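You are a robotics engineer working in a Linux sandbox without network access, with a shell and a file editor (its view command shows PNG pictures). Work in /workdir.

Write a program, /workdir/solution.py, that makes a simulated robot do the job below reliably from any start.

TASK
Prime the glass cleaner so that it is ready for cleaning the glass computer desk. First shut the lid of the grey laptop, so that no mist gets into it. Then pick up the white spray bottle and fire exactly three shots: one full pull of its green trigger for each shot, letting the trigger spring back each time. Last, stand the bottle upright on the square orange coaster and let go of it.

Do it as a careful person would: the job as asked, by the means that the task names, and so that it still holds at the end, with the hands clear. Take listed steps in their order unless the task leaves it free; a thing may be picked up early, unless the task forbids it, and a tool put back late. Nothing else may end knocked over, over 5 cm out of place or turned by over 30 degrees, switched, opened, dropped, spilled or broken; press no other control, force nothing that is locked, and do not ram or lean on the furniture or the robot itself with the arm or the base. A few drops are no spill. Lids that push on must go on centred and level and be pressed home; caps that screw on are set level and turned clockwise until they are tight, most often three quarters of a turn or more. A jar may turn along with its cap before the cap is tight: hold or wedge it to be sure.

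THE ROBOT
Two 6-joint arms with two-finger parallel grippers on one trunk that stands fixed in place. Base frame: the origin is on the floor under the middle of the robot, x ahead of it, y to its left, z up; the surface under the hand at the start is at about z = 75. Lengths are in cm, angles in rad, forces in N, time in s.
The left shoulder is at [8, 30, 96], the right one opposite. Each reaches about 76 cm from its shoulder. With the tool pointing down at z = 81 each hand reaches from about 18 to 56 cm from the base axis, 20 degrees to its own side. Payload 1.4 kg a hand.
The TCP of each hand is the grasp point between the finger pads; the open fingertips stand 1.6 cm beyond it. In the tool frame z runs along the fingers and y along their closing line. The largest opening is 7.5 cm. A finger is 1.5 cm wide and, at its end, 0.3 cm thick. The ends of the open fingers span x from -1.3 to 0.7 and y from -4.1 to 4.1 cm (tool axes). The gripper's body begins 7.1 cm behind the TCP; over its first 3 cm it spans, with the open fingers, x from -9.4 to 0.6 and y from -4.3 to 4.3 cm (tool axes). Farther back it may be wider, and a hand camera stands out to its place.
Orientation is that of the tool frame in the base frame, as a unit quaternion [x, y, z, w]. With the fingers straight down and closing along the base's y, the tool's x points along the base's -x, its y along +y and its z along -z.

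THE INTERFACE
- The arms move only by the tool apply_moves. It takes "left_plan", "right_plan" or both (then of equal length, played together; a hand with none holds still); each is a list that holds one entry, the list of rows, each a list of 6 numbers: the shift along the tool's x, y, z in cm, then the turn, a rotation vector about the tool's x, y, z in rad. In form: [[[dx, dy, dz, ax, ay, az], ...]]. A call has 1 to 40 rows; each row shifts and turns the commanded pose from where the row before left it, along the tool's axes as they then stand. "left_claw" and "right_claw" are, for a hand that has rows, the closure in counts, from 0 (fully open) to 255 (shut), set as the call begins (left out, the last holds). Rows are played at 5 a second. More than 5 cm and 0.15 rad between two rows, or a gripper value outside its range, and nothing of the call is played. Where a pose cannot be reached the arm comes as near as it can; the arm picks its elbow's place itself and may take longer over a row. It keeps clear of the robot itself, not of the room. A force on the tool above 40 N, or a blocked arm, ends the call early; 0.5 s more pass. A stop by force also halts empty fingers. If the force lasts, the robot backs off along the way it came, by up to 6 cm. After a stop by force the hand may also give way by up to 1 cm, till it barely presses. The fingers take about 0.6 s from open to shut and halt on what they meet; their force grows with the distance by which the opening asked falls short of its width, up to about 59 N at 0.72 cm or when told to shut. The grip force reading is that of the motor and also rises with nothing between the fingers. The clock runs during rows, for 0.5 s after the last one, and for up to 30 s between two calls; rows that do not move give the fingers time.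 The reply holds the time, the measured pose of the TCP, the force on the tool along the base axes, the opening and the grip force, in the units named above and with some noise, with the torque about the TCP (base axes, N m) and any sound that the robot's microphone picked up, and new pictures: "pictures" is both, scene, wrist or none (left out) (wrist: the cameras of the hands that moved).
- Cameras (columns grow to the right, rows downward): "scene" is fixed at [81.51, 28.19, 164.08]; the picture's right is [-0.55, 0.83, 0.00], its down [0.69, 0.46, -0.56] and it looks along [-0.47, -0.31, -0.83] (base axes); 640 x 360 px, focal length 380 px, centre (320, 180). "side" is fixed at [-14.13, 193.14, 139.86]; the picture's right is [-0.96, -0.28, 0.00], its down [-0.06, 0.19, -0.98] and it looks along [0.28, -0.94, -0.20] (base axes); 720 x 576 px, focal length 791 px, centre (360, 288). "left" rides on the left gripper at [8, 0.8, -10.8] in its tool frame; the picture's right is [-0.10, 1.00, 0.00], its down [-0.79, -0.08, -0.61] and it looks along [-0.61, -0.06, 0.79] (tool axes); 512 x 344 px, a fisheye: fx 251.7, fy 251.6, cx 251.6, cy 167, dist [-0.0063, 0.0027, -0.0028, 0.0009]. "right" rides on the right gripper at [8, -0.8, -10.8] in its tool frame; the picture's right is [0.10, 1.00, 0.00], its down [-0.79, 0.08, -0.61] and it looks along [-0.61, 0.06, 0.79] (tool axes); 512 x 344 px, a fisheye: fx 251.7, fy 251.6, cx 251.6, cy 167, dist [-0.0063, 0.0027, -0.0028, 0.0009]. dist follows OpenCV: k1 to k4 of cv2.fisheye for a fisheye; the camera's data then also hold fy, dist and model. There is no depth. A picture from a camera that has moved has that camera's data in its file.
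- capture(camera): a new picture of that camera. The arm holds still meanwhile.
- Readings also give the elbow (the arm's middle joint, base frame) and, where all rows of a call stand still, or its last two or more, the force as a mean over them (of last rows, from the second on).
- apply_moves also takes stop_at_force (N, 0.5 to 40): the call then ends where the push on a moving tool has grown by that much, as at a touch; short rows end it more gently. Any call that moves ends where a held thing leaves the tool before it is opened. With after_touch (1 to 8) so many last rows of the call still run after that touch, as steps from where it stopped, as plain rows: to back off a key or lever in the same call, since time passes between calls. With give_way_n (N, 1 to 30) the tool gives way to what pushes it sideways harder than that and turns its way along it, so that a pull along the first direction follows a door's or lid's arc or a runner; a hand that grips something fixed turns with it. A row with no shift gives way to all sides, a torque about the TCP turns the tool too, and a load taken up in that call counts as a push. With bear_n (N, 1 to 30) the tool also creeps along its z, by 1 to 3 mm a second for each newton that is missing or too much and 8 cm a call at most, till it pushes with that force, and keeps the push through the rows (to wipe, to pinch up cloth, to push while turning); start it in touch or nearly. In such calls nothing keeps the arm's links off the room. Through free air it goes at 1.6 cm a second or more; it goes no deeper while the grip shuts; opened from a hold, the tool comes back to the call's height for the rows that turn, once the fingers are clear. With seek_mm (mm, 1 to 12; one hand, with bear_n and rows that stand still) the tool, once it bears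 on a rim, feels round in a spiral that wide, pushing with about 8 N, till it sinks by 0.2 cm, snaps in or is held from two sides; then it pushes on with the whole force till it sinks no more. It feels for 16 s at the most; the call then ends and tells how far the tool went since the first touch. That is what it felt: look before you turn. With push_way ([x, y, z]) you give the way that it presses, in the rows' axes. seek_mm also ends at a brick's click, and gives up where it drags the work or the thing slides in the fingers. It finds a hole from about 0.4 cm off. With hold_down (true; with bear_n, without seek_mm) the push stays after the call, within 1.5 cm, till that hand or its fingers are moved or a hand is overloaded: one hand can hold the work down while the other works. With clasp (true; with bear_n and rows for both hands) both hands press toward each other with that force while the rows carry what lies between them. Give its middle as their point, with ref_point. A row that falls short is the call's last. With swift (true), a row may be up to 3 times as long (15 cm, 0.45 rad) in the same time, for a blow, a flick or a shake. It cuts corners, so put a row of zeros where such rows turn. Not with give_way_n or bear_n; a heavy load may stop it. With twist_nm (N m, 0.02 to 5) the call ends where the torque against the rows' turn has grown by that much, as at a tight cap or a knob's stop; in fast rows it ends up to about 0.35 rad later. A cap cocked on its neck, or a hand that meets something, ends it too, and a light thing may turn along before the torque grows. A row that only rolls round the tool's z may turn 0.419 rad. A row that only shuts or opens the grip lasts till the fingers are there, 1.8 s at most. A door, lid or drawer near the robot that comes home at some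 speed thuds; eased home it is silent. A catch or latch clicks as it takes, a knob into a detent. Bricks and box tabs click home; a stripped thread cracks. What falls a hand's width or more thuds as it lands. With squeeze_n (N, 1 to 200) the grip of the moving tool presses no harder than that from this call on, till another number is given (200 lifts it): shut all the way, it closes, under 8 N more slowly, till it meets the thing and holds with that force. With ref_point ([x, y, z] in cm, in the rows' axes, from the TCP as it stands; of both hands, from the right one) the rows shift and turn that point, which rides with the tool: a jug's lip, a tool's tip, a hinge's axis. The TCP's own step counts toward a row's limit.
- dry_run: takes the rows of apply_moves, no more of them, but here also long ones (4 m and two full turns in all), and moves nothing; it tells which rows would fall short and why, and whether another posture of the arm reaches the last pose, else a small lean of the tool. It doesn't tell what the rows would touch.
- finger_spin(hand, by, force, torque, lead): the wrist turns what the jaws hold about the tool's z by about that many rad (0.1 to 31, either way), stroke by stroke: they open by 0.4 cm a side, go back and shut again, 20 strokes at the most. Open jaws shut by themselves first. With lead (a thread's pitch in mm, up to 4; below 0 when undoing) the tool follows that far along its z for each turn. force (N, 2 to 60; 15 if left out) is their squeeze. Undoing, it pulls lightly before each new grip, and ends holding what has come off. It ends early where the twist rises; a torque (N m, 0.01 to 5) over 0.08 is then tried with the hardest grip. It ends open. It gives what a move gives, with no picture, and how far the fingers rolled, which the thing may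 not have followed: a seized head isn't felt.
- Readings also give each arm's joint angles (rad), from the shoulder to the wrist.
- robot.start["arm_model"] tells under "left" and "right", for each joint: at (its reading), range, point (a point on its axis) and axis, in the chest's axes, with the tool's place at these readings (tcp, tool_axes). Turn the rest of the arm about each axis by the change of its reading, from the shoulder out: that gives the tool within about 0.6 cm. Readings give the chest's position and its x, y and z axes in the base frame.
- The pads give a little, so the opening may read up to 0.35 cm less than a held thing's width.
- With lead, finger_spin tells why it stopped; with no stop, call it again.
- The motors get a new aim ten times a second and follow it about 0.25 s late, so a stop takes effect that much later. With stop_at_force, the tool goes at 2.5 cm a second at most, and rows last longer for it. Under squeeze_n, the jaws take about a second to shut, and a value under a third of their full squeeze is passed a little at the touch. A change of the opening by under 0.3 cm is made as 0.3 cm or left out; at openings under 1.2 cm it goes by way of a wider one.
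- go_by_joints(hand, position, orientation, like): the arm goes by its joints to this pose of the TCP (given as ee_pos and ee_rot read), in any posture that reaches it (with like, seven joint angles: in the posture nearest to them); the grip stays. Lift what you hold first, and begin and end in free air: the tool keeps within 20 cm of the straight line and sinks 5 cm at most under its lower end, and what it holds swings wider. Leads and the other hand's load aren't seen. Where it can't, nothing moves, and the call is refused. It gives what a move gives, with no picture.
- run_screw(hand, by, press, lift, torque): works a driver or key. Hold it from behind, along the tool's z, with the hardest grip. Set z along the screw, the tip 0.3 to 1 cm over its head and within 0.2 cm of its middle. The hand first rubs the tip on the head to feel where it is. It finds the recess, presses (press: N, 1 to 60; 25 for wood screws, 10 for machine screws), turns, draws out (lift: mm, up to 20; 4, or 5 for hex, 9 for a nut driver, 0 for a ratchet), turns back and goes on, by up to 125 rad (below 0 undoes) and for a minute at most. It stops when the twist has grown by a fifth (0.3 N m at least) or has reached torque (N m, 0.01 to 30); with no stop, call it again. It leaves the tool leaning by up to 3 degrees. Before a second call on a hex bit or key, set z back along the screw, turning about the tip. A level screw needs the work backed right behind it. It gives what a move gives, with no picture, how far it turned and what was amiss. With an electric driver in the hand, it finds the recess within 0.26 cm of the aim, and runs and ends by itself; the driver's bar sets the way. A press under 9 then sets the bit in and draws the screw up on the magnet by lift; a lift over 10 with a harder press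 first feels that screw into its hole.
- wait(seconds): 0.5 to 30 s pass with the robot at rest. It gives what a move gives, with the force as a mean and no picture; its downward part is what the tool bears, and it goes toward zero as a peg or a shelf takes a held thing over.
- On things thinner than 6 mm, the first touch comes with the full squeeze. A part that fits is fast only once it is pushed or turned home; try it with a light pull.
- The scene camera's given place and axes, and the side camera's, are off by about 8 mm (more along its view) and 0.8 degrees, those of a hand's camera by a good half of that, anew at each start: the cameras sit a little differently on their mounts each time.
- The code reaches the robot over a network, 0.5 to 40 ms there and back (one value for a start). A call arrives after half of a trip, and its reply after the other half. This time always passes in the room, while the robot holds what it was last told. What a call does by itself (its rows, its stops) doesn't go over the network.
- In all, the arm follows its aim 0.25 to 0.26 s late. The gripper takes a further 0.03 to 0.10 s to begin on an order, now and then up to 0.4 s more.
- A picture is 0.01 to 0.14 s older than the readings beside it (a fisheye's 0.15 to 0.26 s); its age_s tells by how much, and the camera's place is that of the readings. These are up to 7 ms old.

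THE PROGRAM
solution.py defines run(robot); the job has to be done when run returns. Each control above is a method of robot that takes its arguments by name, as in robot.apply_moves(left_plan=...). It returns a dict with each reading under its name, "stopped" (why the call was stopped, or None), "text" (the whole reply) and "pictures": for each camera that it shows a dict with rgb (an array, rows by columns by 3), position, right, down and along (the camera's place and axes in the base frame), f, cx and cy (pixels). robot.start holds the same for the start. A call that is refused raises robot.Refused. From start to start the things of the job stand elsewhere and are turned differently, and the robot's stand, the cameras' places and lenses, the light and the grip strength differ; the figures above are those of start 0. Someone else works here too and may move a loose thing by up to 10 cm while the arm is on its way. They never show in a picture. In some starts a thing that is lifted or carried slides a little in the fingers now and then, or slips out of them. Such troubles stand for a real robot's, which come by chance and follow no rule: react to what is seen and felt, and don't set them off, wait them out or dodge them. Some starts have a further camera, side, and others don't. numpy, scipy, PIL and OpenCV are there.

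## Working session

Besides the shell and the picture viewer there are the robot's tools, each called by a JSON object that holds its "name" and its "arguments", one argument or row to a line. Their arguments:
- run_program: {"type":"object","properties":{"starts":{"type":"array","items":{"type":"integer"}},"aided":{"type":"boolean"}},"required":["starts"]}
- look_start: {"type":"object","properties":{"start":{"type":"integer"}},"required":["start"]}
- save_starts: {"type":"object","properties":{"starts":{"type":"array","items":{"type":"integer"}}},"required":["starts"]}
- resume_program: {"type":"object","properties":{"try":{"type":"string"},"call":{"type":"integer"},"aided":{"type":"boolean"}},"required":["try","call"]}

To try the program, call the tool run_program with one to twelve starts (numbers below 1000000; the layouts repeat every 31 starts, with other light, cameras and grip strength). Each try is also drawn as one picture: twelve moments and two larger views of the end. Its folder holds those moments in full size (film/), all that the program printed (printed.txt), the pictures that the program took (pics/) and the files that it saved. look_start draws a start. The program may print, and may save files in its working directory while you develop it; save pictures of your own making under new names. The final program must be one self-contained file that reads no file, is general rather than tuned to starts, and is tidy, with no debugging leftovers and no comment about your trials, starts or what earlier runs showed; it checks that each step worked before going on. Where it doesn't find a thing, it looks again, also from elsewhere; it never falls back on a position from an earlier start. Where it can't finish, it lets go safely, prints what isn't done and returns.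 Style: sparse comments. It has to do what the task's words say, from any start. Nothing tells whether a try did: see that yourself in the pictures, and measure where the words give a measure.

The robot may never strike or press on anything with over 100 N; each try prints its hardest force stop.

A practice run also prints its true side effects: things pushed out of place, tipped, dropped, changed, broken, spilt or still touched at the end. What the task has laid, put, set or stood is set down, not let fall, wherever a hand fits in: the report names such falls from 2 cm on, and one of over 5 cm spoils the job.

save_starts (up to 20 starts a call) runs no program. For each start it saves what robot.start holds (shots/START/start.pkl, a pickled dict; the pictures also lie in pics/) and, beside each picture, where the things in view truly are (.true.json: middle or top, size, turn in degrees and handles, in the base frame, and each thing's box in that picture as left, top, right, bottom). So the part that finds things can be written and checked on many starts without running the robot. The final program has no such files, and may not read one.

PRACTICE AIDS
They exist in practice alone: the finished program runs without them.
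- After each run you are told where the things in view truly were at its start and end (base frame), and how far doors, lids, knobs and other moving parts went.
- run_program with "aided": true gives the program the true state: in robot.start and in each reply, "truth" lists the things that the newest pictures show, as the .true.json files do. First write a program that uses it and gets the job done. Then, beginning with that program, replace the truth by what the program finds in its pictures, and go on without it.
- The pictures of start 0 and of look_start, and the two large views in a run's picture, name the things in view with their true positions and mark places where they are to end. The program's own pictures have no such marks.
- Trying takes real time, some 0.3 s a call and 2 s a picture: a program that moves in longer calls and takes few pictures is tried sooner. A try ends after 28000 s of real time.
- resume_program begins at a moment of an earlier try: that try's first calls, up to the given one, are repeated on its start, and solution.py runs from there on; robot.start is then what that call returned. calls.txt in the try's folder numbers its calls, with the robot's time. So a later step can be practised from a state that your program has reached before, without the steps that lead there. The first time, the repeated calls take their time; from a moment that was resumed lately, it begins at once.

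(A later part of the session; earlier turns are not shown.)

{"name": "run_program", "arguments": {
  "starts": [5011,5012,5013,5014,5015,5017,5018,5019,5020,4997,5021,5007],
  "aided": false
}}

```text
start 5011: the program ran to its end; ended at 200 s after 103 calls; force stops 0; side effects: none; picture: runs/021_start5011/film.png
truly, at the start (base frame, cm): laptop lid middle [64.7, 14.7, 90.0], turned to 60.0 degrees (shut 0.0, open 115.0); spray bottle middle [36.2, -14.8, 88.5], turned 77.0 degrees; spray bottle trigger middle [35.4, -18.4, 97.5], turned to -0.0 degrees (shut 0.0, open 20.0); band coaster middle [36.4, 12.5, 75.2], turned 65.0 degrees; keyboard middle [29.0, 24.5, 66.9], turned -89.0 degrees; laptop middle [59.0, 14.7, 78.9], turned -90.0 degrees; laptop stand middle [58.0, 14.5, 76.5], turned -90.0 degrees; keyboard tray middle [31.8, 18.0, 65.2], slid to 21.0 (shut 0.0, open 24.0); desk sign middle [53.5, 51.0, 78.1], turned -94.0 degrees; monitor middle [58.0, -51.0, 96.2], turned -137.0 degrees; note block middle [61.0, -11.0, 77.0], turned -93.0 degrees; mobile phone middle [64.0, -13.0, 79.4], turned -75.0 degrees; computer disc tray middle [71.5, 37.5, 95.3], slid to 0.0 (shut 0.0, open 13.5); computer mouse middle [27.5, -5.5, 67.5], turned -70.0 degrees; computer middle [71.5, 47.5, 88.1], turned 0.0 degrees; computer eject button middle [76.5, 31.7, 92.8], slid to -0.0 (shut 0.0, open 0.2)
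truly, at the end (base frame, cm): laptop lid middle [59.1, 14.7, 80.3], turned to -0.0 degrees (shut 0.0, open 115.0); spray bottle middle [36.5, 12.3, 88.9], turned 169.0 degrees; spray bottle trigger middle [40.1, 11.6, 97.9], turned to -0.0 degrees (shut 0.0, open 20.0); band coaster middle [36.4, 12.5, 75.2], turned 65.0 degrees; monitor middle [58.0, -51.0, 96.2], turned -137.0 degrees; monitor power button middle [38.5, -66.8, 84.6], slid to -0.0 (shut 0.0, open 0.2); desk sign middle [53.5, 51.0, 78.1], turned -94.0 degrees; headphones middle [71.5, 48.0, 104.4], turned -20.0 degrees; computer disc tray middle [71.5, 37.5, 95.3], slid to 0.0 (shut 0.0, open 13.5); keyboard middle [29.0, 24.5, 66.9], turned -89.0 degrees
truly, parts that move: laptop lid turns from 0 (shut) to 115 (open) degrees: 60 at the start, -0 to 60 on the way, -0 at the end; spray bottle trigger turns from 0 (shut) to 20 (open) degrees: -0 at the start, -0 to 20 on the way, -0 at the end; keyboard tray slides from 0 (shut) to 240 (open) mm: 210 at the start, 210 to 210 on the way, 210 at the end; computer disc tray slides from 0 (shut) to 135 (open) mm: 0 at the start, 0 to 0 on the way, 0 at the end; computer eject button slides from 0 (shut) to 2 (open) mm: -0 at the start, -0 to -0 on the way, -0 at the end; monitor power button slides from 0 (shut) to 2 (open) mm: -0 at the start, -0 to -0 on the way, -0 at the end; computer power button slides from 0 (shut) to 2 (open) mm: -0 at the start, -0 to -0 on the way, -0 at the end
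Done.

start 5012: the program ran to its end; ended at 250 s after 148 calls; force stops 0; side effects: none; picture: runs/021_start5012/film.png
truly, at the start (base frame, cm): laptop lid middle [69.7, 14.7, 90.0], turned to 60.0 degrees (shut 0.0, open 115.0); spray bottle middle [39.9, -0.6, 88.5], turned 155.0 degrees; spray bottle trigger middle [43.3, -2.1, 97.5], turned to -0.0 degrees (shut 0.0, open 20.0); band coaster middle [40.1, 10.6, 75.2], turned 164.0 degrees; keyboard middle [34.0, 24.5, 66.9], turned -89.0 degrees; keyboard tray middle [36.8, 18.0, 65.2], slid to 21.0 (shut 0.0, open 24.0); desk sign middle [58.5, 51.0, 78.1], turned -94.0 degrees; laptop middle [64.0, 14.7, 78.9], turned -90.0 degrees; laptop stand middle [63.0, 14.5, 76.5], turned -90.0 degrees; monitor middle [63.0, -51.0, 96.2], turned -137.0 degrees; computer mouse middle [32.5, -5.5, 67.5], turned -70.0 degrees; note block middle [66.0, -11.0, 77.0], turned -93.0 degrees; mobile phone middle [69.0, -13.0, 79.4], turned -75.0 degrees; computer disc tray middle [76.5, 37.5, 95.3], slid to 0.0 (shut 0.0, open 13.5); computer middle [76.5, 47.5, 88.1], turned 0.0 degrees; headphones middle [76.5, 48.0, 104.4], turned -20.0 degrees
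truly, at the end (base frame, cm): laptop lid middle [64.1, 14.7, 80.3], turned to -0.0 degrees (shut 0.0, open 115.0); spray bottle middle [39.9, 10.6, 88.9], turned 150.0 degrees; spray bottle trigger middle [43.1, 8.8, 97.9], turned to -0.0 degrees (shut 0.0, open 20.0); band coaster middle [40.1, 10.6, 75.2], turned 164.0 degrees; monitor middle [63.0, -51.0, 96.2], turned -137.0 degrees; monitor power button middle [43.5, -66.8, 84.6], slid to -0.0 (shut 0.0, open 0.2); desk sign middle [58.5, 51.0, 78.1], turned -94.0 degrees; keyboard middle [34.0, 24.5, 66.9], turned -89.0 degrees
truly, parts that move: laptop lid turns from 0 (shut) to 115 (open) degrees: 60 at the start, -0 to 60 on the way, -0 at the end; spray bottle trigger turns from 0 (shut) to 20 (open) degrees: -0 at the start, -0 to 20 on the way, -0 at the end; keyboard tray slides from 0 (shut) to 240 (open) mm: 210 at the start, 210 to 210 on the way, 210 at the end; computer disc tray slides from 0 (shut) to 135 (open) mm: 0 at the start, 0 to 0 on the way, 0 at the end; monitor power button slides from 0 (shut) to 2 (open) mm: -0 at the start, -0 to -0 on the way, -0 at the end
Setback: I do not see the bottle where it was.
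Done.

start 5013: the program ran to its end; ended at 206 s after 118 calls; force stops 0; side effects: none; picture: runs/021_start5013/film.png
truly, at the start (base frame, cm): laptop lid middle [69.7, 14.7, 90.0], turned to 60.0 degrees (shut 0.0, open 115.0); spray bottle middle [45.2, -14.3, 88.5], turned 129.0 degrees; spray bottle trigger middle [47.5, -17.1, 97.5], turned to -0.0 degrees (shut 0.0, open 20.0); band coaster middle [41.8, 9.7, 75.2], turned -142.0 degrees; keyboard middle [34.0, 24.5, 66.9], turned -89.0 degrees; keyboard tray middle [36.8, 18.0, 65.2], slid to 21.0 (shut 0.0, open 24.0); laptop middle [64.0, 14.7, 78.9], turned -90.0 degrees; laptop stand middle [63.0, 14.5, 76.5], turned -90.0 degrees; desk sign middle [58.5, 51.0, 78.1], turned -94.0 degrees; monitor middle [63.0, -51.0, 96.2], turned -137.0 degrees; computer mouse middle [32.5, -5.5, 67.5], turned -70.0 degrees; note block middle [66.0, -11.0, 77.0], turned -93.0 degrees; mobile phone middle [69.0, -13.0, 79.4], turned -75.0 degrees; monitor power button middle [43.5, -66.8, 84.6], slid to -0.0 (shut 0.0, open 0.2); computer disc tray middle [76.5, 37.5, 95.3], slid to 0.0 (shut 0.0, open 13.5); computer middle [76.5, 47.5, 88.1], turned 0.0 degrees
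truly, at the end (base frame, cm): laptop lid middle [64.1, 14.7, 80.3], turned to -0.0 degrees (shut 0.0, open 115.0); spray bottle middle [41.8, 10.4, 88.9], turned 160.0 degrees; spray bottle trigger middle [45.2, 9.1, 97.9], turned to -0.0 degrees (shut 0.0, open 20.0); band coaster middle [41.8, 9.7, 75.2], turned -142.0 degrees; monitor middle [63.0, -51.0, 96.2], turned -137.0 degrees; monitor power button middle [43.5, -66.8, 84.6], slid to -0.0 (shut 0.0, open 0.2); desk sign middle [58.5, 51.0, 78.1], turned -94.0 degrees
truly, parts that move: laptop lid turns from 0 (shut) to 115 (open) degrees: 60 at the start, -0 to 60 on the way, -0 at the end; spray bottle trigger turns from 0 (shut) to 20 (open) degrees: -0 at the start, -0 to 20 on the way, -0 at the end; keyboard tray slides from 0 (shut) to 240 (open) mm: 210 at the start, 210 to 210 on the way, 210 at the end; monitor power button slides from 0 (shut) to 2 (open) mm: -0 at the start, -0 to -0 on the way, -0 at the end; computer disc tray slides from 0 (shut) to 135 (open) mm: 0 at the start, 0 to 0 on the way, 0 at the end
Done.

start 5014: the program ran to its end; ended at 247 s after 150 calls; force stops 0; side effects: none; picture: runs/021_start5014/film.png
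truly, at the start (base frame, cm): laptop lid middle [69.7, 14.7, 90.0], turned to 60.0 degrees (shut 0.0, open 115.0); spray bottle middle [46.6, -13.7, 88.5], turned -103.0 degrees; spray bottle trigger middle [47.3, -10.1, 97.5], turned to -0.0 degrees (shut 0.0, open 20.0); band coaster middle [39.7, 15.1, 75.2], turned -108.0 degrees; keyboard middle [34.0, 24.5, 66.9], turned -89.0 degrees; keyboard tray middle [36.8, 18.0, 65.2], slid to 21.0 (shut 0.0, open 24.0); laptop middle [64.0, 14.7, 78.9], turned -90.0 degrees; laptop stand middle [63.0, 14.5, 76.5], turned -90.0 degrees; desk sign middle [58.5, 51.0, 78.1], turned -94.0 degrees; computer mouse middle [32.5, -5.5, 67.5], turned -70.0 degrees; monitor middle [63.0, -51.0, 96.2], turned -137.0 degrees; note block middle [66.0, -11.0, 77.0], turned -93.0 degrees; mobile phone middle [69.0, -13.0, 79.4], turned -75.0 degrees; computer disc tray middle [76.5, 37.5, 95.3], slid to 0.0 (shut 0.0, open 13.5); computer middle [76.5, 47.5, 88.1], turned 0.0 degrees; computer eject button middle [81.5, 31.7, 92.8], slid to -0.0 (shut 0.0, open 0.2)
truly, at the end (base frame, cm): laptop lid middle [64.0, 14.7, 80.3], turned to -0.0 degrees (shut 0.0, open 115.0); spray bottle middle [39.7, 16.2, 88.9], turned -129.0 degrees; spray bottle trigger middle [42.1, 19.1, 97.9], turned to -0.0 degrees (shut 0.0, open 20.0); band coaster middle [39.7, 15.1, 75.2], turned -108.0 degrees; monitor middle [63.0, -51.0, 96.2], turned -137.0 degrees; monitor power button middle [43.5, -66.8, 84.6], slid to -0.0 (shut 0.0, open 0.2); desk sign middle [58.5, 51.0, 78.1], turned -94.0 degrees
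truly, parts that move: laptop lid turns from 0 (shut) to 115 (open) degrees: 60 at the start, -0 to 60 on the way, -0 at the end; spray bottle trigger turns from 0 (shut) to 20 (open) degrees: -0 at the start, -0 to 20 on the way, -0 at the end; keyboard tray slides from 0 (shut) to 240 (open) mm: 210 at the start, 210 to 210 on the way, 210 at the end; computer disc tray slides from 0 (shut) to 135 (open) mm: 0 at the start, 0 to 0 on the way, 0 at the end; computer eject button slides from 0 (shut) to 2 (open) mm: -0 at the start, -0 to -0 on the way, -0 at the end; monitor power button slides from 0 (shut) to 2 (open) mm: -0 at the start, -0 to -0 on the way, -0 at the end; computer power button slides from 0 (shut) to 2 (open) mm: -0 at the start, -0 to -0 on the way, -0 at the end
Done.

start 5015: the program ran to its end; ended at 205 s after 121 calls; force stops 0; side effects: none; picture: runs/021_start5015/film.png
truly, at the start (base frame, cm): laptop lid middle [64.7, 14.7, 90.0], turned to 60.0 degrees (shut 0.0, open 115.0); spray bottle middle [34.4, -9.9, 88.5], turned -174.0 degrees; spray bottle trigger middle [38.1, -9.5, 97.5], turned to -0.0 degrees (shut 0.0, open 20.0); band coaster middle [35.2, 4.4, 75.2], turned -141.0 degrees; keyboard middle [29.0, 24.5, 66.9], turned -89.0 degrees; laptop middle [59.0, 14.7, 78.9], turned -90.0 degrees; laptop stand middle [58.0, 14.5, 76.5], turned -90.0 degrees; keyboard tray middle [31.8, 18.0, 65.2], slid to 21.0 (shut 0.0, open 24.0); desk sign middle [53.5, 51.0, 78.1], turned -94.0 degrees; monitor middle [58.0, -51.0, 96.2], turned -137.0 degrees; note block middle [61.0, -11.0, 77.0], turned -93.0 degrees; mobile phone middle [64.0, -13.0, 79.4], turned -75.0 degrees; computer mouse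 middle [27.5, -5.5, 67.5], turned -70.0 degrees; computer middle [71.5, 47.5, 88.1], turned 0.0 degrees; monitor power button middle [38.5, -66.8, 84.6], slid to -0.0 (shut 0.0, open 0.2); headphones middle [71.5, 48.0, 104.4], turned -20.0 degrees
truly, at the end (base frame, cm): laptop lid middle [59.1, 14.7, 80.3], turned to -0.0 degrees (shut 0.0, open 115.0); spray bottle middle [35.4, 4.2, 88.9], turned -140.0 degrees; spray bottle trigger middle [38.2, 6.5, 97.9], turned to -0.0 degrees (shut 0.0, open 20.0); band coaster middle [35.2, 4.4, 75.2], turned -141.0 degrees; monitor middle [58.0, -51.0, 96.2], turned -137.0 degrees; monitor power button middle [38.5, -66.8, 84.6], slid to -0.0 (shut 0.0, open 0.2); desk sign middle [53.5, 51.0, 78.1], turned -94.0 degrees; headphones middle [71.5, 48.0, 104.4], turned -20.0 degrees; computer disc tray middle [71.5, 37.5, 95.3], slid to 0.0 (shut 0.0, open 13.5); keyboard middle [29.0, 24.5, 66.9], turned -89.0 degrees
truly, parts that move: laptop lid turns from 0 (shut) to 115 (open) degrees: 60 at the start, -0 to 60 on the way, -0 at the end; spray bottle trigger turns from 0 (shut) to 20 (open) degrees: -0 at the start, -0 to 20 on the way, -0 at the end; keyboard tray slides from 0 (shut) to 240 (open) mm: 210 at the start, 210 to 210 on the way, 210 at the end; monitor power button slides from 0 (shut) to 2 (open) mm: -0 at the start, -0 to -0 on the way, -0 at the end; computer disc tray slides from 0 (shut) to 135 (open) mm: 0 at the start, 0 to 0 on the way, 0 at the end; computer power button slides from 0 (shut) to 2 (open) mm: -0 at the start, -0 to -0 on the way, -0 at the end
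Done.

start 5017: the program ran to its end; ended at 243 s after 138 calls; force stops 0; side effects: none; picture: runs/021_start5017/film.png
truly, at the start (base frame, cm): laptop lid middle [69.7, 14.7, 90.0], turned to 60.0 degrees (shut 0.0, open 115.0); spray bottle middle [41.9, -1.2, 88.5], turned -131.0 degrees; spray bottle trigger middle [44.3, 1.6, 97.5], turned to -0.0 degrees (shut 0.0, open 20.0); band coaster middle [42.5, 12.0, 75.2], turned 175.0 degrees; keyboard middle [34.0, 24.5, 66.9], turned -89.0 degrees; keyboard tray middle [36.8, 18.0, 65.2], slid to 21.0 (shut 0.0, open 24.0); laptop middle [64.0, 14.7, 78.9], turned -90.0 degrees; laptop stand middle [63.0, 14.5, 76.5], turned -90.0 degrees; desk sign middle [58.5, 51.0, 78.1], turned -94.0 degrees; monitor middle [63.0, -51.0, 96.2], turned -137.0 degrees; computer mouse middle [32.5, -5.5, 67.5], turned -70.0 degrees; note block middle [66.0, -11.0, 77.0], turned -93.0 degrees; mobile phone middle [69.0, -13.0, 79.4], turned -75.0 degrees; computer middle [76.5, 47.5, 88.1], turned 0.0 degrees; headphones middle [76.5, 48.0, 104.4], turned -20.0 degrees
truly, at the end (base frame, cm): laptop lid middle [64.0, 14.7, 80.3], turned to -0.0 degrees (shut 0.0, open 115.0); spray bottle middle [42.7, 12.7, 88.9], turned -130.0 degrees; spray bottle trigger middle [45.1, 15.5, 97.9], turned to -0.0 degrees (shut 0.0, open 20.0); band coaster middle [42.5, 12.0, 75.2], turned 175.0 degrees; monitor middle [63.0, -51.0, 96.2], turned -137.0 degrees; monitor power button middle [43.5, -66.8, 84.6], slid to -0.0 (shut 0.0, open 0.2); desk sign middle [58.5, 51.0, 78.1], turned -94.0 degrees
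truly, parts that move: laptop lid turns from 0 (shut) to 115 (open) degrees: 60 at the start, -0 to 60 on the way, -0 at the end; spray bottle trigger turns from 0 (shut) to 20 (open) degrees: -0 at the start, -0 to 20 on the way, -0 at the end; keyboard tray slides from 0 (shut) to 240 (open) mm: 210 at the start, 210 to 210 on the way, 210 at the end; monitor power button slides from 0 (shut) to 2 (open) mm: -0 at the start, -0 to -0 on the way, -0 at the end; computer disc tray slides from 0 (shut) to 135 (open) mm: 0 at the start, 0 to 0 on the way, 0 at the end
Setback: the right arm stopped early (stopped in row 9 (right hand): the held thing left the tool; the commanded pose is now the measured one).
Done.

start 5018: the program ran to its end; ended at 205 s after 111 calls; force stops 0; side effects: none; picture: runs/021_start5018/film.png
truly, at the start (base frame, cm): laptop lid middle [69.7, 14.7, 90.0], turned to 60.0 degrees (shut 0.0, open 115.0); spray bottle middle [47.5, -15.1, 88.5], turned 176.0 degrees; spray bottle trigger middle [51.2, -15.4, 97.5], turned to -0.0 degrees (shut 0.0, open 20.0); band coaster middle [39.9, 10.3, 75.2], turned -83.0 degrees; keyboard middle [34.0, 24.5, 66.9], turned -89.0 degrees; keyboard tray middle [36.8, 18.0, 65.2], slid to 21.0 (shut 0.0, open 24.0); desk sign middle [58.5, 51.0, 78.1], turned -94.0 degrees; laptop middle [64.0, 14.7, 78.9], turned -90.0 degrees; laptop stand middle [63.0, 14.5, 76.5], turned -90.0 degrees; monitor middle [63.0, -51.0, 96.2], turned -137.0 degrees; computer mouse middle [32.5, -5.5, 67.5], turned -70.0 degrees; note block middle [66.0, -11.0, 77.0], turned -93.0 degrees; mobile phone middle [69.0, -13.0, 79.4], turned -75.0 degrees; monitor power button middle [43.5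, -66.8, 84.6], slid to -0.0 (shut 0.0, open 0.2); computer middle [76.5, 47.5, 88.1], turned 0.0 degrees; headphones middle [76.5, 48.0, 104.4], turned -20.0 degrees
truly, at the end (base frame, cm): laptop lid middle [64.0, 14.7, 80.3], turned to -0.0 degrees (shut 0.0, open 115.0); spray bottle middle [39.9, 10.4, 88.9], turned -132.0 degrees; spray bottle trigger middle [42.4, 13.1, 97.9], turned to -0.0 degrees (shut 0.0, open 20.0); band coaster middle [39.9, 10.3, 75.2], turned -83.0 degrees; monitor middle [63.0, -51.0, 96.2], turned -137.0 degrees; monitor power button middle [43.5, -66.8, 84.6], slid to -0.0 (shut 0.0, open 0.2); desk sign middle [58.5, 51.0, 78.1], turned -94.0 degrees
truly, parts that move: laptop lid turns from 0 (shut) to 115 (open) degrees: 60 at the start, -0 to 60 on the way, -0 at the end; spray bottle trigger turns from 0 (shut) to 20 (open) degrees: -0 at the start, -0 to 20 on the way, -0 at the end; keyboard tray slides from 0 (shut) to 240 (open) mm: 210 at the start, 210 to 210 on the way, 210 at the end; monitor power button slides from 0 (shut) to 2 (open) mm: -0 at the start, -0 to -0 on the way, -0 at the end; computer disc tray slides from 0 (shut) to 135 (open) mm: 0 at the start, 0 to 0 on the way, 0 at the end
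Done.

start 5019: the program ran to its end; ended at 359 s after 214 calls; force stops 0; side effects: none; picture: runs/021_start5019/film.png
truly, at the start (base frame, cm): laptop lid middle [64.7, 9.7, 90.0], turned to 60.0 degrees (shut 0.0, open 115.0); spray bottle middle [35.5, -2.9, 88.5], turned -29.0 degrees; spray bottle trigger middle [32.3, -1.1, 97.5], turned to -0.0 degrees (shut 0.0, open 20.0); band coaster middle [36.3, 10.1, 75.2], turned 67.0 degrees; desk sign middle [53.5, 46.0, 78.1], turned -94.0 degrees; keyboard middle [29.0, 19.5, 66.9], turned -89.0 degrees; note block middle [61.0, -16.0, 77.0], turned -93.0 degrees; mobile phone middle [64.0, -18.0, 79.4], turned -75.0 degrees; laptop middle [59.0, 9.7, 78.9], turned -90.0 degrees; laptop stand middle [58.0, 9.5, 76.5], turned -90.0 degrees; keyboard tray middle [31.8, 13.0, 65.2], slid to 21.0 (shut 0.0, open 24.0); computer mouse middle [27.5, -10.5, 67.5], turned -70.0 degrees; computer disc tray middle [71.5, 32.5, 95.3], slid to 0.0 (shut 0.0, open 13.5); monitor middle [58.0, -56.0, 96.2], turned -137.0 degrees; computer middle [71.5, 42.5, 88.1], turned 0.0 degrees; headphones middle [71.5, 43.0, 104.4], turned -20.0 degrees
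truly, at the end (base frame, cm): laptop lid middle [59.1, 9.7, 80.3], turned to -0.0 degrees (shut 0.0, open 115.0); spray bottle middle [35.8, 10.5, 88.9], turned -129.0 degrees; spray bottle trigger middle [38.1, 13.3, 97.9], turned to -0.0 degrees (shut 0.0, open 20.0); band coaster middle [36.3, 10.1, 75.2], turned 67.0 degrees; monitor middle [58.0, -56.0, 96.2], turned -137.0 degrees; desk sign middle [53.5, 46.0, 78.1], turned -94.0 degrees; headphones middle [71.5, 43.0, 104.4], turned -20.0 degrees; monitor power button middle [38.5, -71.8, 84.6], slid to -0.0 (shut 0.0, open 0.2); computer disc tray middle [71.5, 32.5, 95.3], slid to 0.0 (shut 0.0, open 13.5)
truly, parts that move: laptop lid turns from 0 (shut) to 115 (open) degrees: 60 at the start, -0 to 60 on the way, -0 at the end; spray bottle trigger turns from 0 (shut) to 20 (open) degrees: -0 at the start, -0 to 20 on the way, -0 at the end; keyboard tray slides from 0 (shut) to 240 (open) mm: 210 at the start, 210 to 210 on the way, 210 at the end; computer disc tray slides from 0 (shut) to 135 (open) mm: 0 at the start, 0 to 0 on the way, 0 at the end; monitor power button slides from 0 (shut) to 2 (open) mm: -0 at the start, -0 to -0 on the way, -0 at the end; computer power button slides from 0 (shut) to 2 (open) mm: -0 at the start, -0 to -0 on the way, -0 at the end
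Setback: the left arm cannot reach [35. -1. 99.].
Done.

start 5020: the program ran to its end; ended at 308 s after 183 calls; force stops 0; side effects: none; picture: runs/021_start5020/film.png
truly, at the start (base frame, cm): laptop lid middle [74.7, 14.7, 90.0], turned to 60.0 degrees (shut 0.0, open 115.0); spray bottle middle [48.4, -18.7, 88.5], turned -10.0 degrees; spray bottle trigger middle [44.7, -18.0, 97.5], turned to -0.0 degrees (shut 0.0, open 20.0); band coaster middle [46.2, -2.8, 75.2], turned -40.0 degrees; keyboard middle [39.0, 24.5, 66.9], turned -89.0 degrees; keyboard tray middle [41.8, 18.0, 65.2], slid to 21.0 (shut 0.0, open 24.0); computer mouse middle [37.5, -5.5, 67.5], turned -70.0 degrees; desk sign middle [63.5, 51.0, 78.1], turned -94.0 degrees; laptop stand middle [68.0, 14.5, 76.5], turned -90.0 degrees; laptop middle [69.0, 14.7, 78.9], turned -90.0 degrees; monitor middle [68.0, -51.0, 96.2], turned -137.0 degrees; monitor power button middle [48.5, -66.8, 84.6], slid to -0.0 (shut 0.0, open 0.2); note block middle [71.0, -11.0, 77.0], turned -93.0 degrees; mobile phone middle [74.0, -13.0, 79.4], turned -75.0 degrees
truly, at the end (base frame, cm): laptop lid middle [69.0, 14.7, 80.3], turned to -0.0 degrees (shut 0.0, open 115.0); spray bottle middle [46.0, -2.0, 88.9], turned 123.0 degrees; spray bottle trigger middle [48.0, -5.0, 97.9], turned to -0.0 degrees (shut 0.0, open 20.0); band coaster middle [46.2, -2.8, 75.2], turned -40.0 degrees; monitor power button middle [48.5, -66.8, 84.6], slid to -0.0 (shut 0.0, open 0.2); monitor middle [68.0, -51.0, 96.2], turned -137.0 degrees
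truly, parts that move: laptop lid turns from 0 (shut) to 115 (open) degrees: 60 at the start, -0 to 60 on the way, -0 at the end; spray bottle trigger turns from 0 (shut) to 20 (open) degrees: -0 at the start, -0 to 20 on the way, -0 at the end; keyboard tray slides from 0 (shut) to 240 (open) mm: 210 at the start, 210 to 210 on the way, 210 at the end; monitor power button slides from 0 (shut) to 2 (open) mm: -0 at the start, -0 to -0 on the way, -0 at the end; computer disc tray slides from 0 (shut) to 135 (open) mm: 0 at the start, 0 to 0 on the way, 0 at the end
Done.

start 4997: the program ran to its end; ended at 296 s after 175 calls; force stops 0; side effects: none; picture: runs/021_start4997/film.png
truly, at the start (base frame, cm): laptop lid middle [74.7, 9.7, 90.0], turned to 60.0 degrees (shut 0.0, open 115.0); spray bottle middle [48.1, -17.6, 88.5], turned -61.0 degrees; spray bottle trigger middle [46.3, -14.4, 97.5], turned to -0.0 degrees (shut 0.0, open 20.0); band coaster middle [46.0, 0.3, 75.2], turned 52.0 degrees; keyboard middle [39.0, 19.5, 66.9], turned -89.0 degrees; computer mouse middle [37.5, -10.5, 67.5], turned -70.0 degrees; keyboard tray middle [41.8, 13.0, 65.2], slid to 21.0 (shut 0.0, open 24.0); desk sign middle [63.5, 46.0, 78.1], turned -94.0 degrees; note block middle [71.0, -16.0, 77.0], turned -93.0 degrees; mobile phone middle [74.0, -18.0, 79.4], turned -75.0 degrees; laptop middle [69.0, 9.7, 78.9], turned -90.0 degrees; laptop stand middle [68.0, 9.5, 76.5], turned -90.0 degrees; monitor middle [68.0, -56.0, 96.2], turned -137.0 degrees; computer middle [81.5, 42.5, 88.1], turned 0.0 degrees
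truly, at the end (base frame, cm): laptop lid middle [69.0, 9.7, 80.3], turned to -0.0 degrees (shut 0.0, open 115.0); spray bottle middle [45.8, 0.1, 88.9], turned -148.0 degrees; spray bottle trigger middle [48.9, 2.0, 97.9], turned to -0.0 degrees (shut 0.0, open 20.0); band coaster middle [46.0, 0.3, 75.2], turned 52.0 degrees; monitor middle [68.0, -56.0, 96.2], turned -137.0 degrees; monitor power button middle [48.5, -71.8, 84.6], slid to -0.0 (shut 0.0, open 0.2); glasses case middle [5.0, -58.0, 76.9], turned -90.0 degrees
truly, parts that move: laptop lid turns from 0 (shut) to 115 (open) degrees: 60 at the start, -0 to 60 on the way, -0 at the end; spray bottle trigger turns from 0 (shut) to 20 (open) degrees: -0 at the start, -0 to 20 on the way, -0 at the end; keyboard tray slides from 0 (shut) to 240 (open) mm: 210 at the start, 210 to 210 on the way, 210 at the end; looper clear footswitch slides from 0 (shut) to 4 (open) mm: -0 at the start, -0 to -0 on the way, -0 at the end; monitor power button slides from 0 (shut) to 2 (open) mm: -0 at the start, -0 to -0 on the way, -0 at the end; computer disc tray slides from 0 (shut) to 135 (open) mm: 0 at the start, 0 to 0 on the way, 0 at the end; computer power button slides from 0 (shut) to 2 (open) mm: -0 at the start, -0 to -0 on the way, -0 at the end; computer eject button slides from 0 (shut) to 2 (open) mm: -0 at the start, -0 to -0 on the way, -0 at the end
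Done.

start 5021: the program ran to its end; ended at 269 s after 156 calls; force stops 0; side effects: none; picture: runs/021_start5021/film.png
truly, at the start (base frame, cm): laptop lid middle [74.7, 14.7, 90.0], turned to 60.0 degrees (shut 0.0, open 115.0); spray bottle middle [50.7, -18.6, 88.5], turned 110.0 degrees; spray bottle trigger middle [51.9, -22.1, 97.5], turned to -0.0 degrees (shut 0.0, open 20.0); band coaster middle [47.8, 19.2, 75.2], turned 89.0 degrees; keyboard middle [39.0, 24.5, 66.9], turned -89.0 degrees; keyboard tray middle [41.8, 18.0, 65.2], slid to 21.0 (shut 0.0, open 24.0); computer mouse middle [37.5, -5.5, 67.5], turned -70.0 degrees; desk sign middle [63.5, 51.0, 78.1], turned -94.0 degrees; laptop stand middle [68.0, 14.5, 76.5], turned -90.0 degrees; laptop middle [69.0, 14.7, 78.9], turned -90.0 degrees; monitor middle [68.0, -51.0, 96.2], turned -137.0 degrees; monitor power button middle [48.5, -66.8, 84.6], slid to -0.0 (shut 0.0, open 0.2); note block middle [71.0, -11.0, 77.0], turned -93.0 degrees; mobile phone middle [74.0, -13.0, 79.4], turned -75.0 degrees; glasses case middle [5.0, -53.0, 76.9], turned -90.0 degrees
truly, at the end (base frame, cm): laptop lid middle [69.0, 14.7, 80.3], turned to -0.0 degrees (shut 0.0, open 115.0); spray bottle middle [48.2, 19.8, 88.9], turned -177.0 degrees; spray bottle trigger middle [51.8, 20.0, 97.9], turned to -0.0 degrees (shut 0.0, open 20.0); band coaster middle [47.8, 19.2, 75.2], turned 89.0 degrees; monitor power button middle [48.5, -66.8, 84.6], slid to -0.0 (shut 0.0, open 0.2); monitor middle [68.0, -51.0, 96.2], turned -137.0 degrees; glasses case middle [5.0, -53.0, 76.9], turned -90.0 degrees
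truly, parts that move: laptop lid turns from 0 (shut) to 115 (open) degrees: 60 at the start, -0 to 60 on the way, -0 at the end; spray bottle trigger turns from 0 (shut) to 20 (open) degrees: -0 at the start, -0 to 20 on the way, -0 at the end; keyboard tray slides from 0 (shut) to 240 (open) mm: 210 at the start, 210 to 210 on the way, 210 at the end; monitor power button slides from 0 (shut) to 2 (open) mm: -0 at the start, -0 to -0 on the way, -0 at the end; computer disc tray slides from 0 (shut) to 135 (open) mm: 0 at the start, 0 to 0 on the way, 0 at the end; computer power button slides from 0 (shut) to 2 (open) mm: -0 at the start, -0 to -0 on the way, -0 at the end; computer eject button slides from 0 (shut) to 2 (open) mm: -0 at the start, -0 to -0 on the way, -0 at the end
Setback: the left arm stopped early (stopped in row 9 (left hand): the arm was blocked; the commanded pose is now the measured one).
Done.

start 5007: the program ran to its end; ended at 430 s after 271 calls; force stops 0; side effects: none; picture: runs/021_start5007/film.png
truly, at the start (base frame, cm): laptop lid middle [69.7, 14.7, 90.0], turned to 60.0 degrees (shut 0.0, open 115.0); spray bottle middle [44.9, -17.1, 88.5], turned -47.0 degrees; spray bottle trigger middle [42.4, -14.4, 97.5], turned to -0.0 degrees (shut 0.0, open 20.0); band coaster middle [40.6, -1.3, 75.2], turned 109.0 degrees; keyboard middle [34.0, 24.5, 66.9], turned -89.0 degrees; keyboard tray middle [36.8, 18.0, 65.2], slid to 21.0 (shut 0.0, open 24.0); desk sign middle [58.5, 51.0, 78.1], turned -94.0 degrees; laptop middle [64.0, 14.7, 78.9], turned -90.0 degrees; laptop stand middle [63.0, 14.5, 76.5], turned -90.0 degrees; monitor middle [63.0, -51.0, 96.2], turned -137.0 degrees; computer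 mouse middle [32.5, -5.5, 67.5], turned -70.0 degrees; note block middle [66.0, -11.0, 77.0], turned -93.0 degrees; mobile phone middle [69.0, -13.0, 79.4], turned -75.0 degrees; monitor power button middle [43.5, -66.8, 84.6], slid to -0.0 (shut 0.0, open 0.2); computer middle [76.5, 47.5, 88.1], turned 0.0 degrees; headphones middle [76.5, 48.0, 104.4], turned -20.0 degrees
truly, at the end (base frame, cm): laptop lid middle [64.1, 14.7, 80.3], turned to -0.0 degrees (shut 0.0, open 115.0); spray bottle middle [40.2, -1.5, 88.9], turned -139.0 degrees; spray bottle trigger middle [43.0, 0.9, 97.9], turned to -0.0 degrees (shut 0.0, open 20.0); band coaster middle [40.7, -1.2, 75.2], turned 109.0 degrees; monitor middle [63.0, -51.0, 96.2], turned -137.0 degrees; monitor power button middle [43.5, -66.8, 84.6], slid to -0.0 (shut 0.0, open 0.2); desk sign middle [58.5, 51.0, 78.1], turned -94.0 degrees; keyboard middle [34.0, 24.5, 66.9], turned -89.0 degrees
truly, parts that move: laptop lid turns from 0 (shut) to 115 (open) degrees: 60 at the start, -0 to 60 on the way, -0 at the end; spray bottle trigger turns from 0 (shut) to 20 (open) degrees: -0 at the start, -0 to 20 on the way, -0 at the end; keyboard tray slides from 0 (shut) to 240 (open) mm: 210 at the start, 210 to 210 on the way, 210 at the end; monitor power button slides from 0 (shut) to 2 (open) mm: -0 at the start, -0 to -0 on the way, -0 at the end; computer disc tray slides from 0 (shut) to 135 (open) mm: 0 at the start, 0 to 0 on the way, 0 at the end
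Setback: the bottle does not stand in the middle of the coaster.
Setback: the right arm stopped early (stopped in row 8 (right hand): the held thing left the tool; the commanded pose is now the measured one).
Done.
```

```bash
cd /workdir; ls; ls runs | tail -15; wc -l solution.py; for d in runs/021_start*; do echo "== $d"; cat $d/printed.txt; done
```

```text
bot0.py
build.sh
cam.py
dev.py
e1.py
e2.py
e3.py
e4.py
ed.py
ev.py
fits.pkl
kin.py
lap.pkl
lv.py
mont.py
mot.py
moved.py
notes.py
par.pkl
par2.pkl
pics
runs
shots
solution.py
solution_dev_keep.py
src
src_v1
src_v2
start0
stops.py
stub.py
summ.py
sv.py
t1.py
t10.py
t11.py
t12.py
t13.py
t14.py
t15.py
t2.py
t20.py
t21.py
t22.py
t23.py
t24.py
t25.py
t26.py
t27.py
t28.py
t29.py
t3.py
t30.py
t31.py
t32.py
t33.py
t34.py
t35.py
t36.py
t4.py
t5.py
t6.py
t7.py
t8.py
t9.py
tr.py
tv.py
util.py
v
vis0.py
017_start1037
017_start1039
017_start1042
021_start4997
021_start5007
021_start5011
021_start5012
021_start5013
021_start5014
021_start5015
021_start5017
021_start5018
021_start5019
021_start5020
021_start5021
1155 solution.py
== runs/021_start4997
Done.
== runs/021_start5007
Setback: the bottle does not stand in the middle of the coaster.
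Setback: the right arm stopped early (stopped in row 8 (right hand): the held thing left the tool; the commanded pose is now the measured one).
Done.
== runs/021_start5011
Done.
== runs/021_start5012
Setback: I do not see the bottle where it was.
Done.
== runs/021_start5013
Done.
== runs/021_start5014
Done.
== runs/021_start5015
Done.
== runs/021_start5017
Setback: the right arm stopped early (stopped in row 9 (right hand): the held thing left the tool; the commanded pose is now the measured one).
Done.
== runs/021_start5018
Done.
== runs/021_start5019
Setback: the left arm cannot reach [35. -1. 99.].
Done.
== runs/021_start5020
Done.
== runs/021_start5021
Setback: the left arm stopped early (stopped in row 9 (left hand): the arm was blocked; the commanded pose is now the measured one).
Done.
```

```bash
cd /workdir; ls runs/021_start5012 runs/021_start5012/film runs/021_start5012/pics; cat runs/021_start5012/calls.txt | head -80
```

```text
runs/021_start5012:
calls.txt
film
film.png
pics
printed.txt
solution.py

runs/021_start5012/film:
00_0s.png
01_19s.png
02_48s.png
03_71s.png
04_87s.png
05_96s.png
06_122s.png
07_139s.png
08_163s.png
09_195s.png
10_228s.png
11_250s.png

runs/021_start5012/pics:
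000_left.json
000_left.png
000_right.json
000_right.png
000_scene.json
000_scene.png
000_side.json
000_side.png
006_left.json
006_left.png
012_right.json
012_right.png
015_left.json
015_left.png
045_left.json
045_left.png
049_scene.json
049_scene.png
050_scene.json
050_scene.png
054_left.json
054_left.png
058_left.json
058_left.png
061_left.json
061_left.png
067_left.json
067_left.png
069_left.json
069_left.png
075_left.json
075_left.png
076_left.json
076_left.png
090_scene.json
090_scene.png
091_scene.json
091_scene.png
094_left.json
094_left.png
098_left.json
098_left.png
102_left.json
102_left.png
105_left.json
105_left.png
107_left.json
107_left.png
113_left.json
113_left.png
117_left.json
117_left.png
121_right.json
121_right.png
128_right.json
128_right.png
134_right.json
134_right.png
137_right.json
137_right.png
141_right.json
141_right.png
144_right.json
144_right.png
152_scene.json
152_scene.png
157_left.json
157_left.png
158_scene.json
158_scene.png
161_left.json
161_left.png
162_scene.json
162_scene.png
173_scene.json
173_scene.png
1 2.5 s apply_moves
2 3.5 s wait
3 6.5 s apply_moves
4 7.5 s wait
5 7.5 s capture
6 9.6 s apply_moves
7 10.6 s wait
8 13.8 s apply_moves
9 14.8 s wait
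10 14.9 s capture
11 17.7 s apply_moves
12 18.8 s wait
13 18.8 s capture
14 25.0 s apply_moves
15 27.6 s apply_moves
16 28.6 s wait
17 31.6 s apply_moves
18 32.6 s wait
19 39.0 s apply_moves
20 40.0 s wait
21 47.6 s apply_moves
22 55.2 s apply_moves
23 62.8 s apply_moves
24 66.3 s apply_moves
25 67.3 s wait
26 70.9 s apply_moves
27 71.9 s wait
28 76.9 s apply_moves
29 77.9 s wait
30 79.5 s apply_moves
31 82.0 s apply_moves
32 83.1 s wait
33 83.1 s capture
34 87.4 s apply_moves
35 88.5 s wait
36 88.5 s capture
37 89.5 s capture
38 95.6 s apply_moves
39 96.7 s wait
40 96.7 s capture
41 101.9 s apply_moves
42 103.0 s wait
43 103.0 s capture
44 104.3 s apply_moves
45 105.4 s wait
46 105.4 s capture
47 107.2 s apply_moves
48 108.2 s wait
49 109.0 s apply_moves
50 110.0 s wait
51 110.0 s capture
52 112.6 s apply_moves
53 112.6 s capture
54 115.1 s apply_moves
55 116.2 s wait
56 116.9 s go_by_joints
57 118.0 s wait
58 118.0 s capture
59 118.1 s capture
60 119.1 s go_by_joints
61 119.9 s go_by_joints
62 120.7 s go_by_joints
63 121.7 s wait
64 124.4 s apply_moves
65 125.5 s wait
66 127.4 s apply_moves
67 131.4 s apply_moves
68 132.4 s wait
69 137.0 s apply_moves
70 138.1 s wait
71 138.1 s capture
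72 139.2 s capture
73 145.4 s apply_moves
74 146.5 s wait
75 146.5 s capture
76 151.4 s apply_moves
77 152.4 s wait
78 152.4 s capture
79 153.8 s apply_moves
80 154.8 s wait
```

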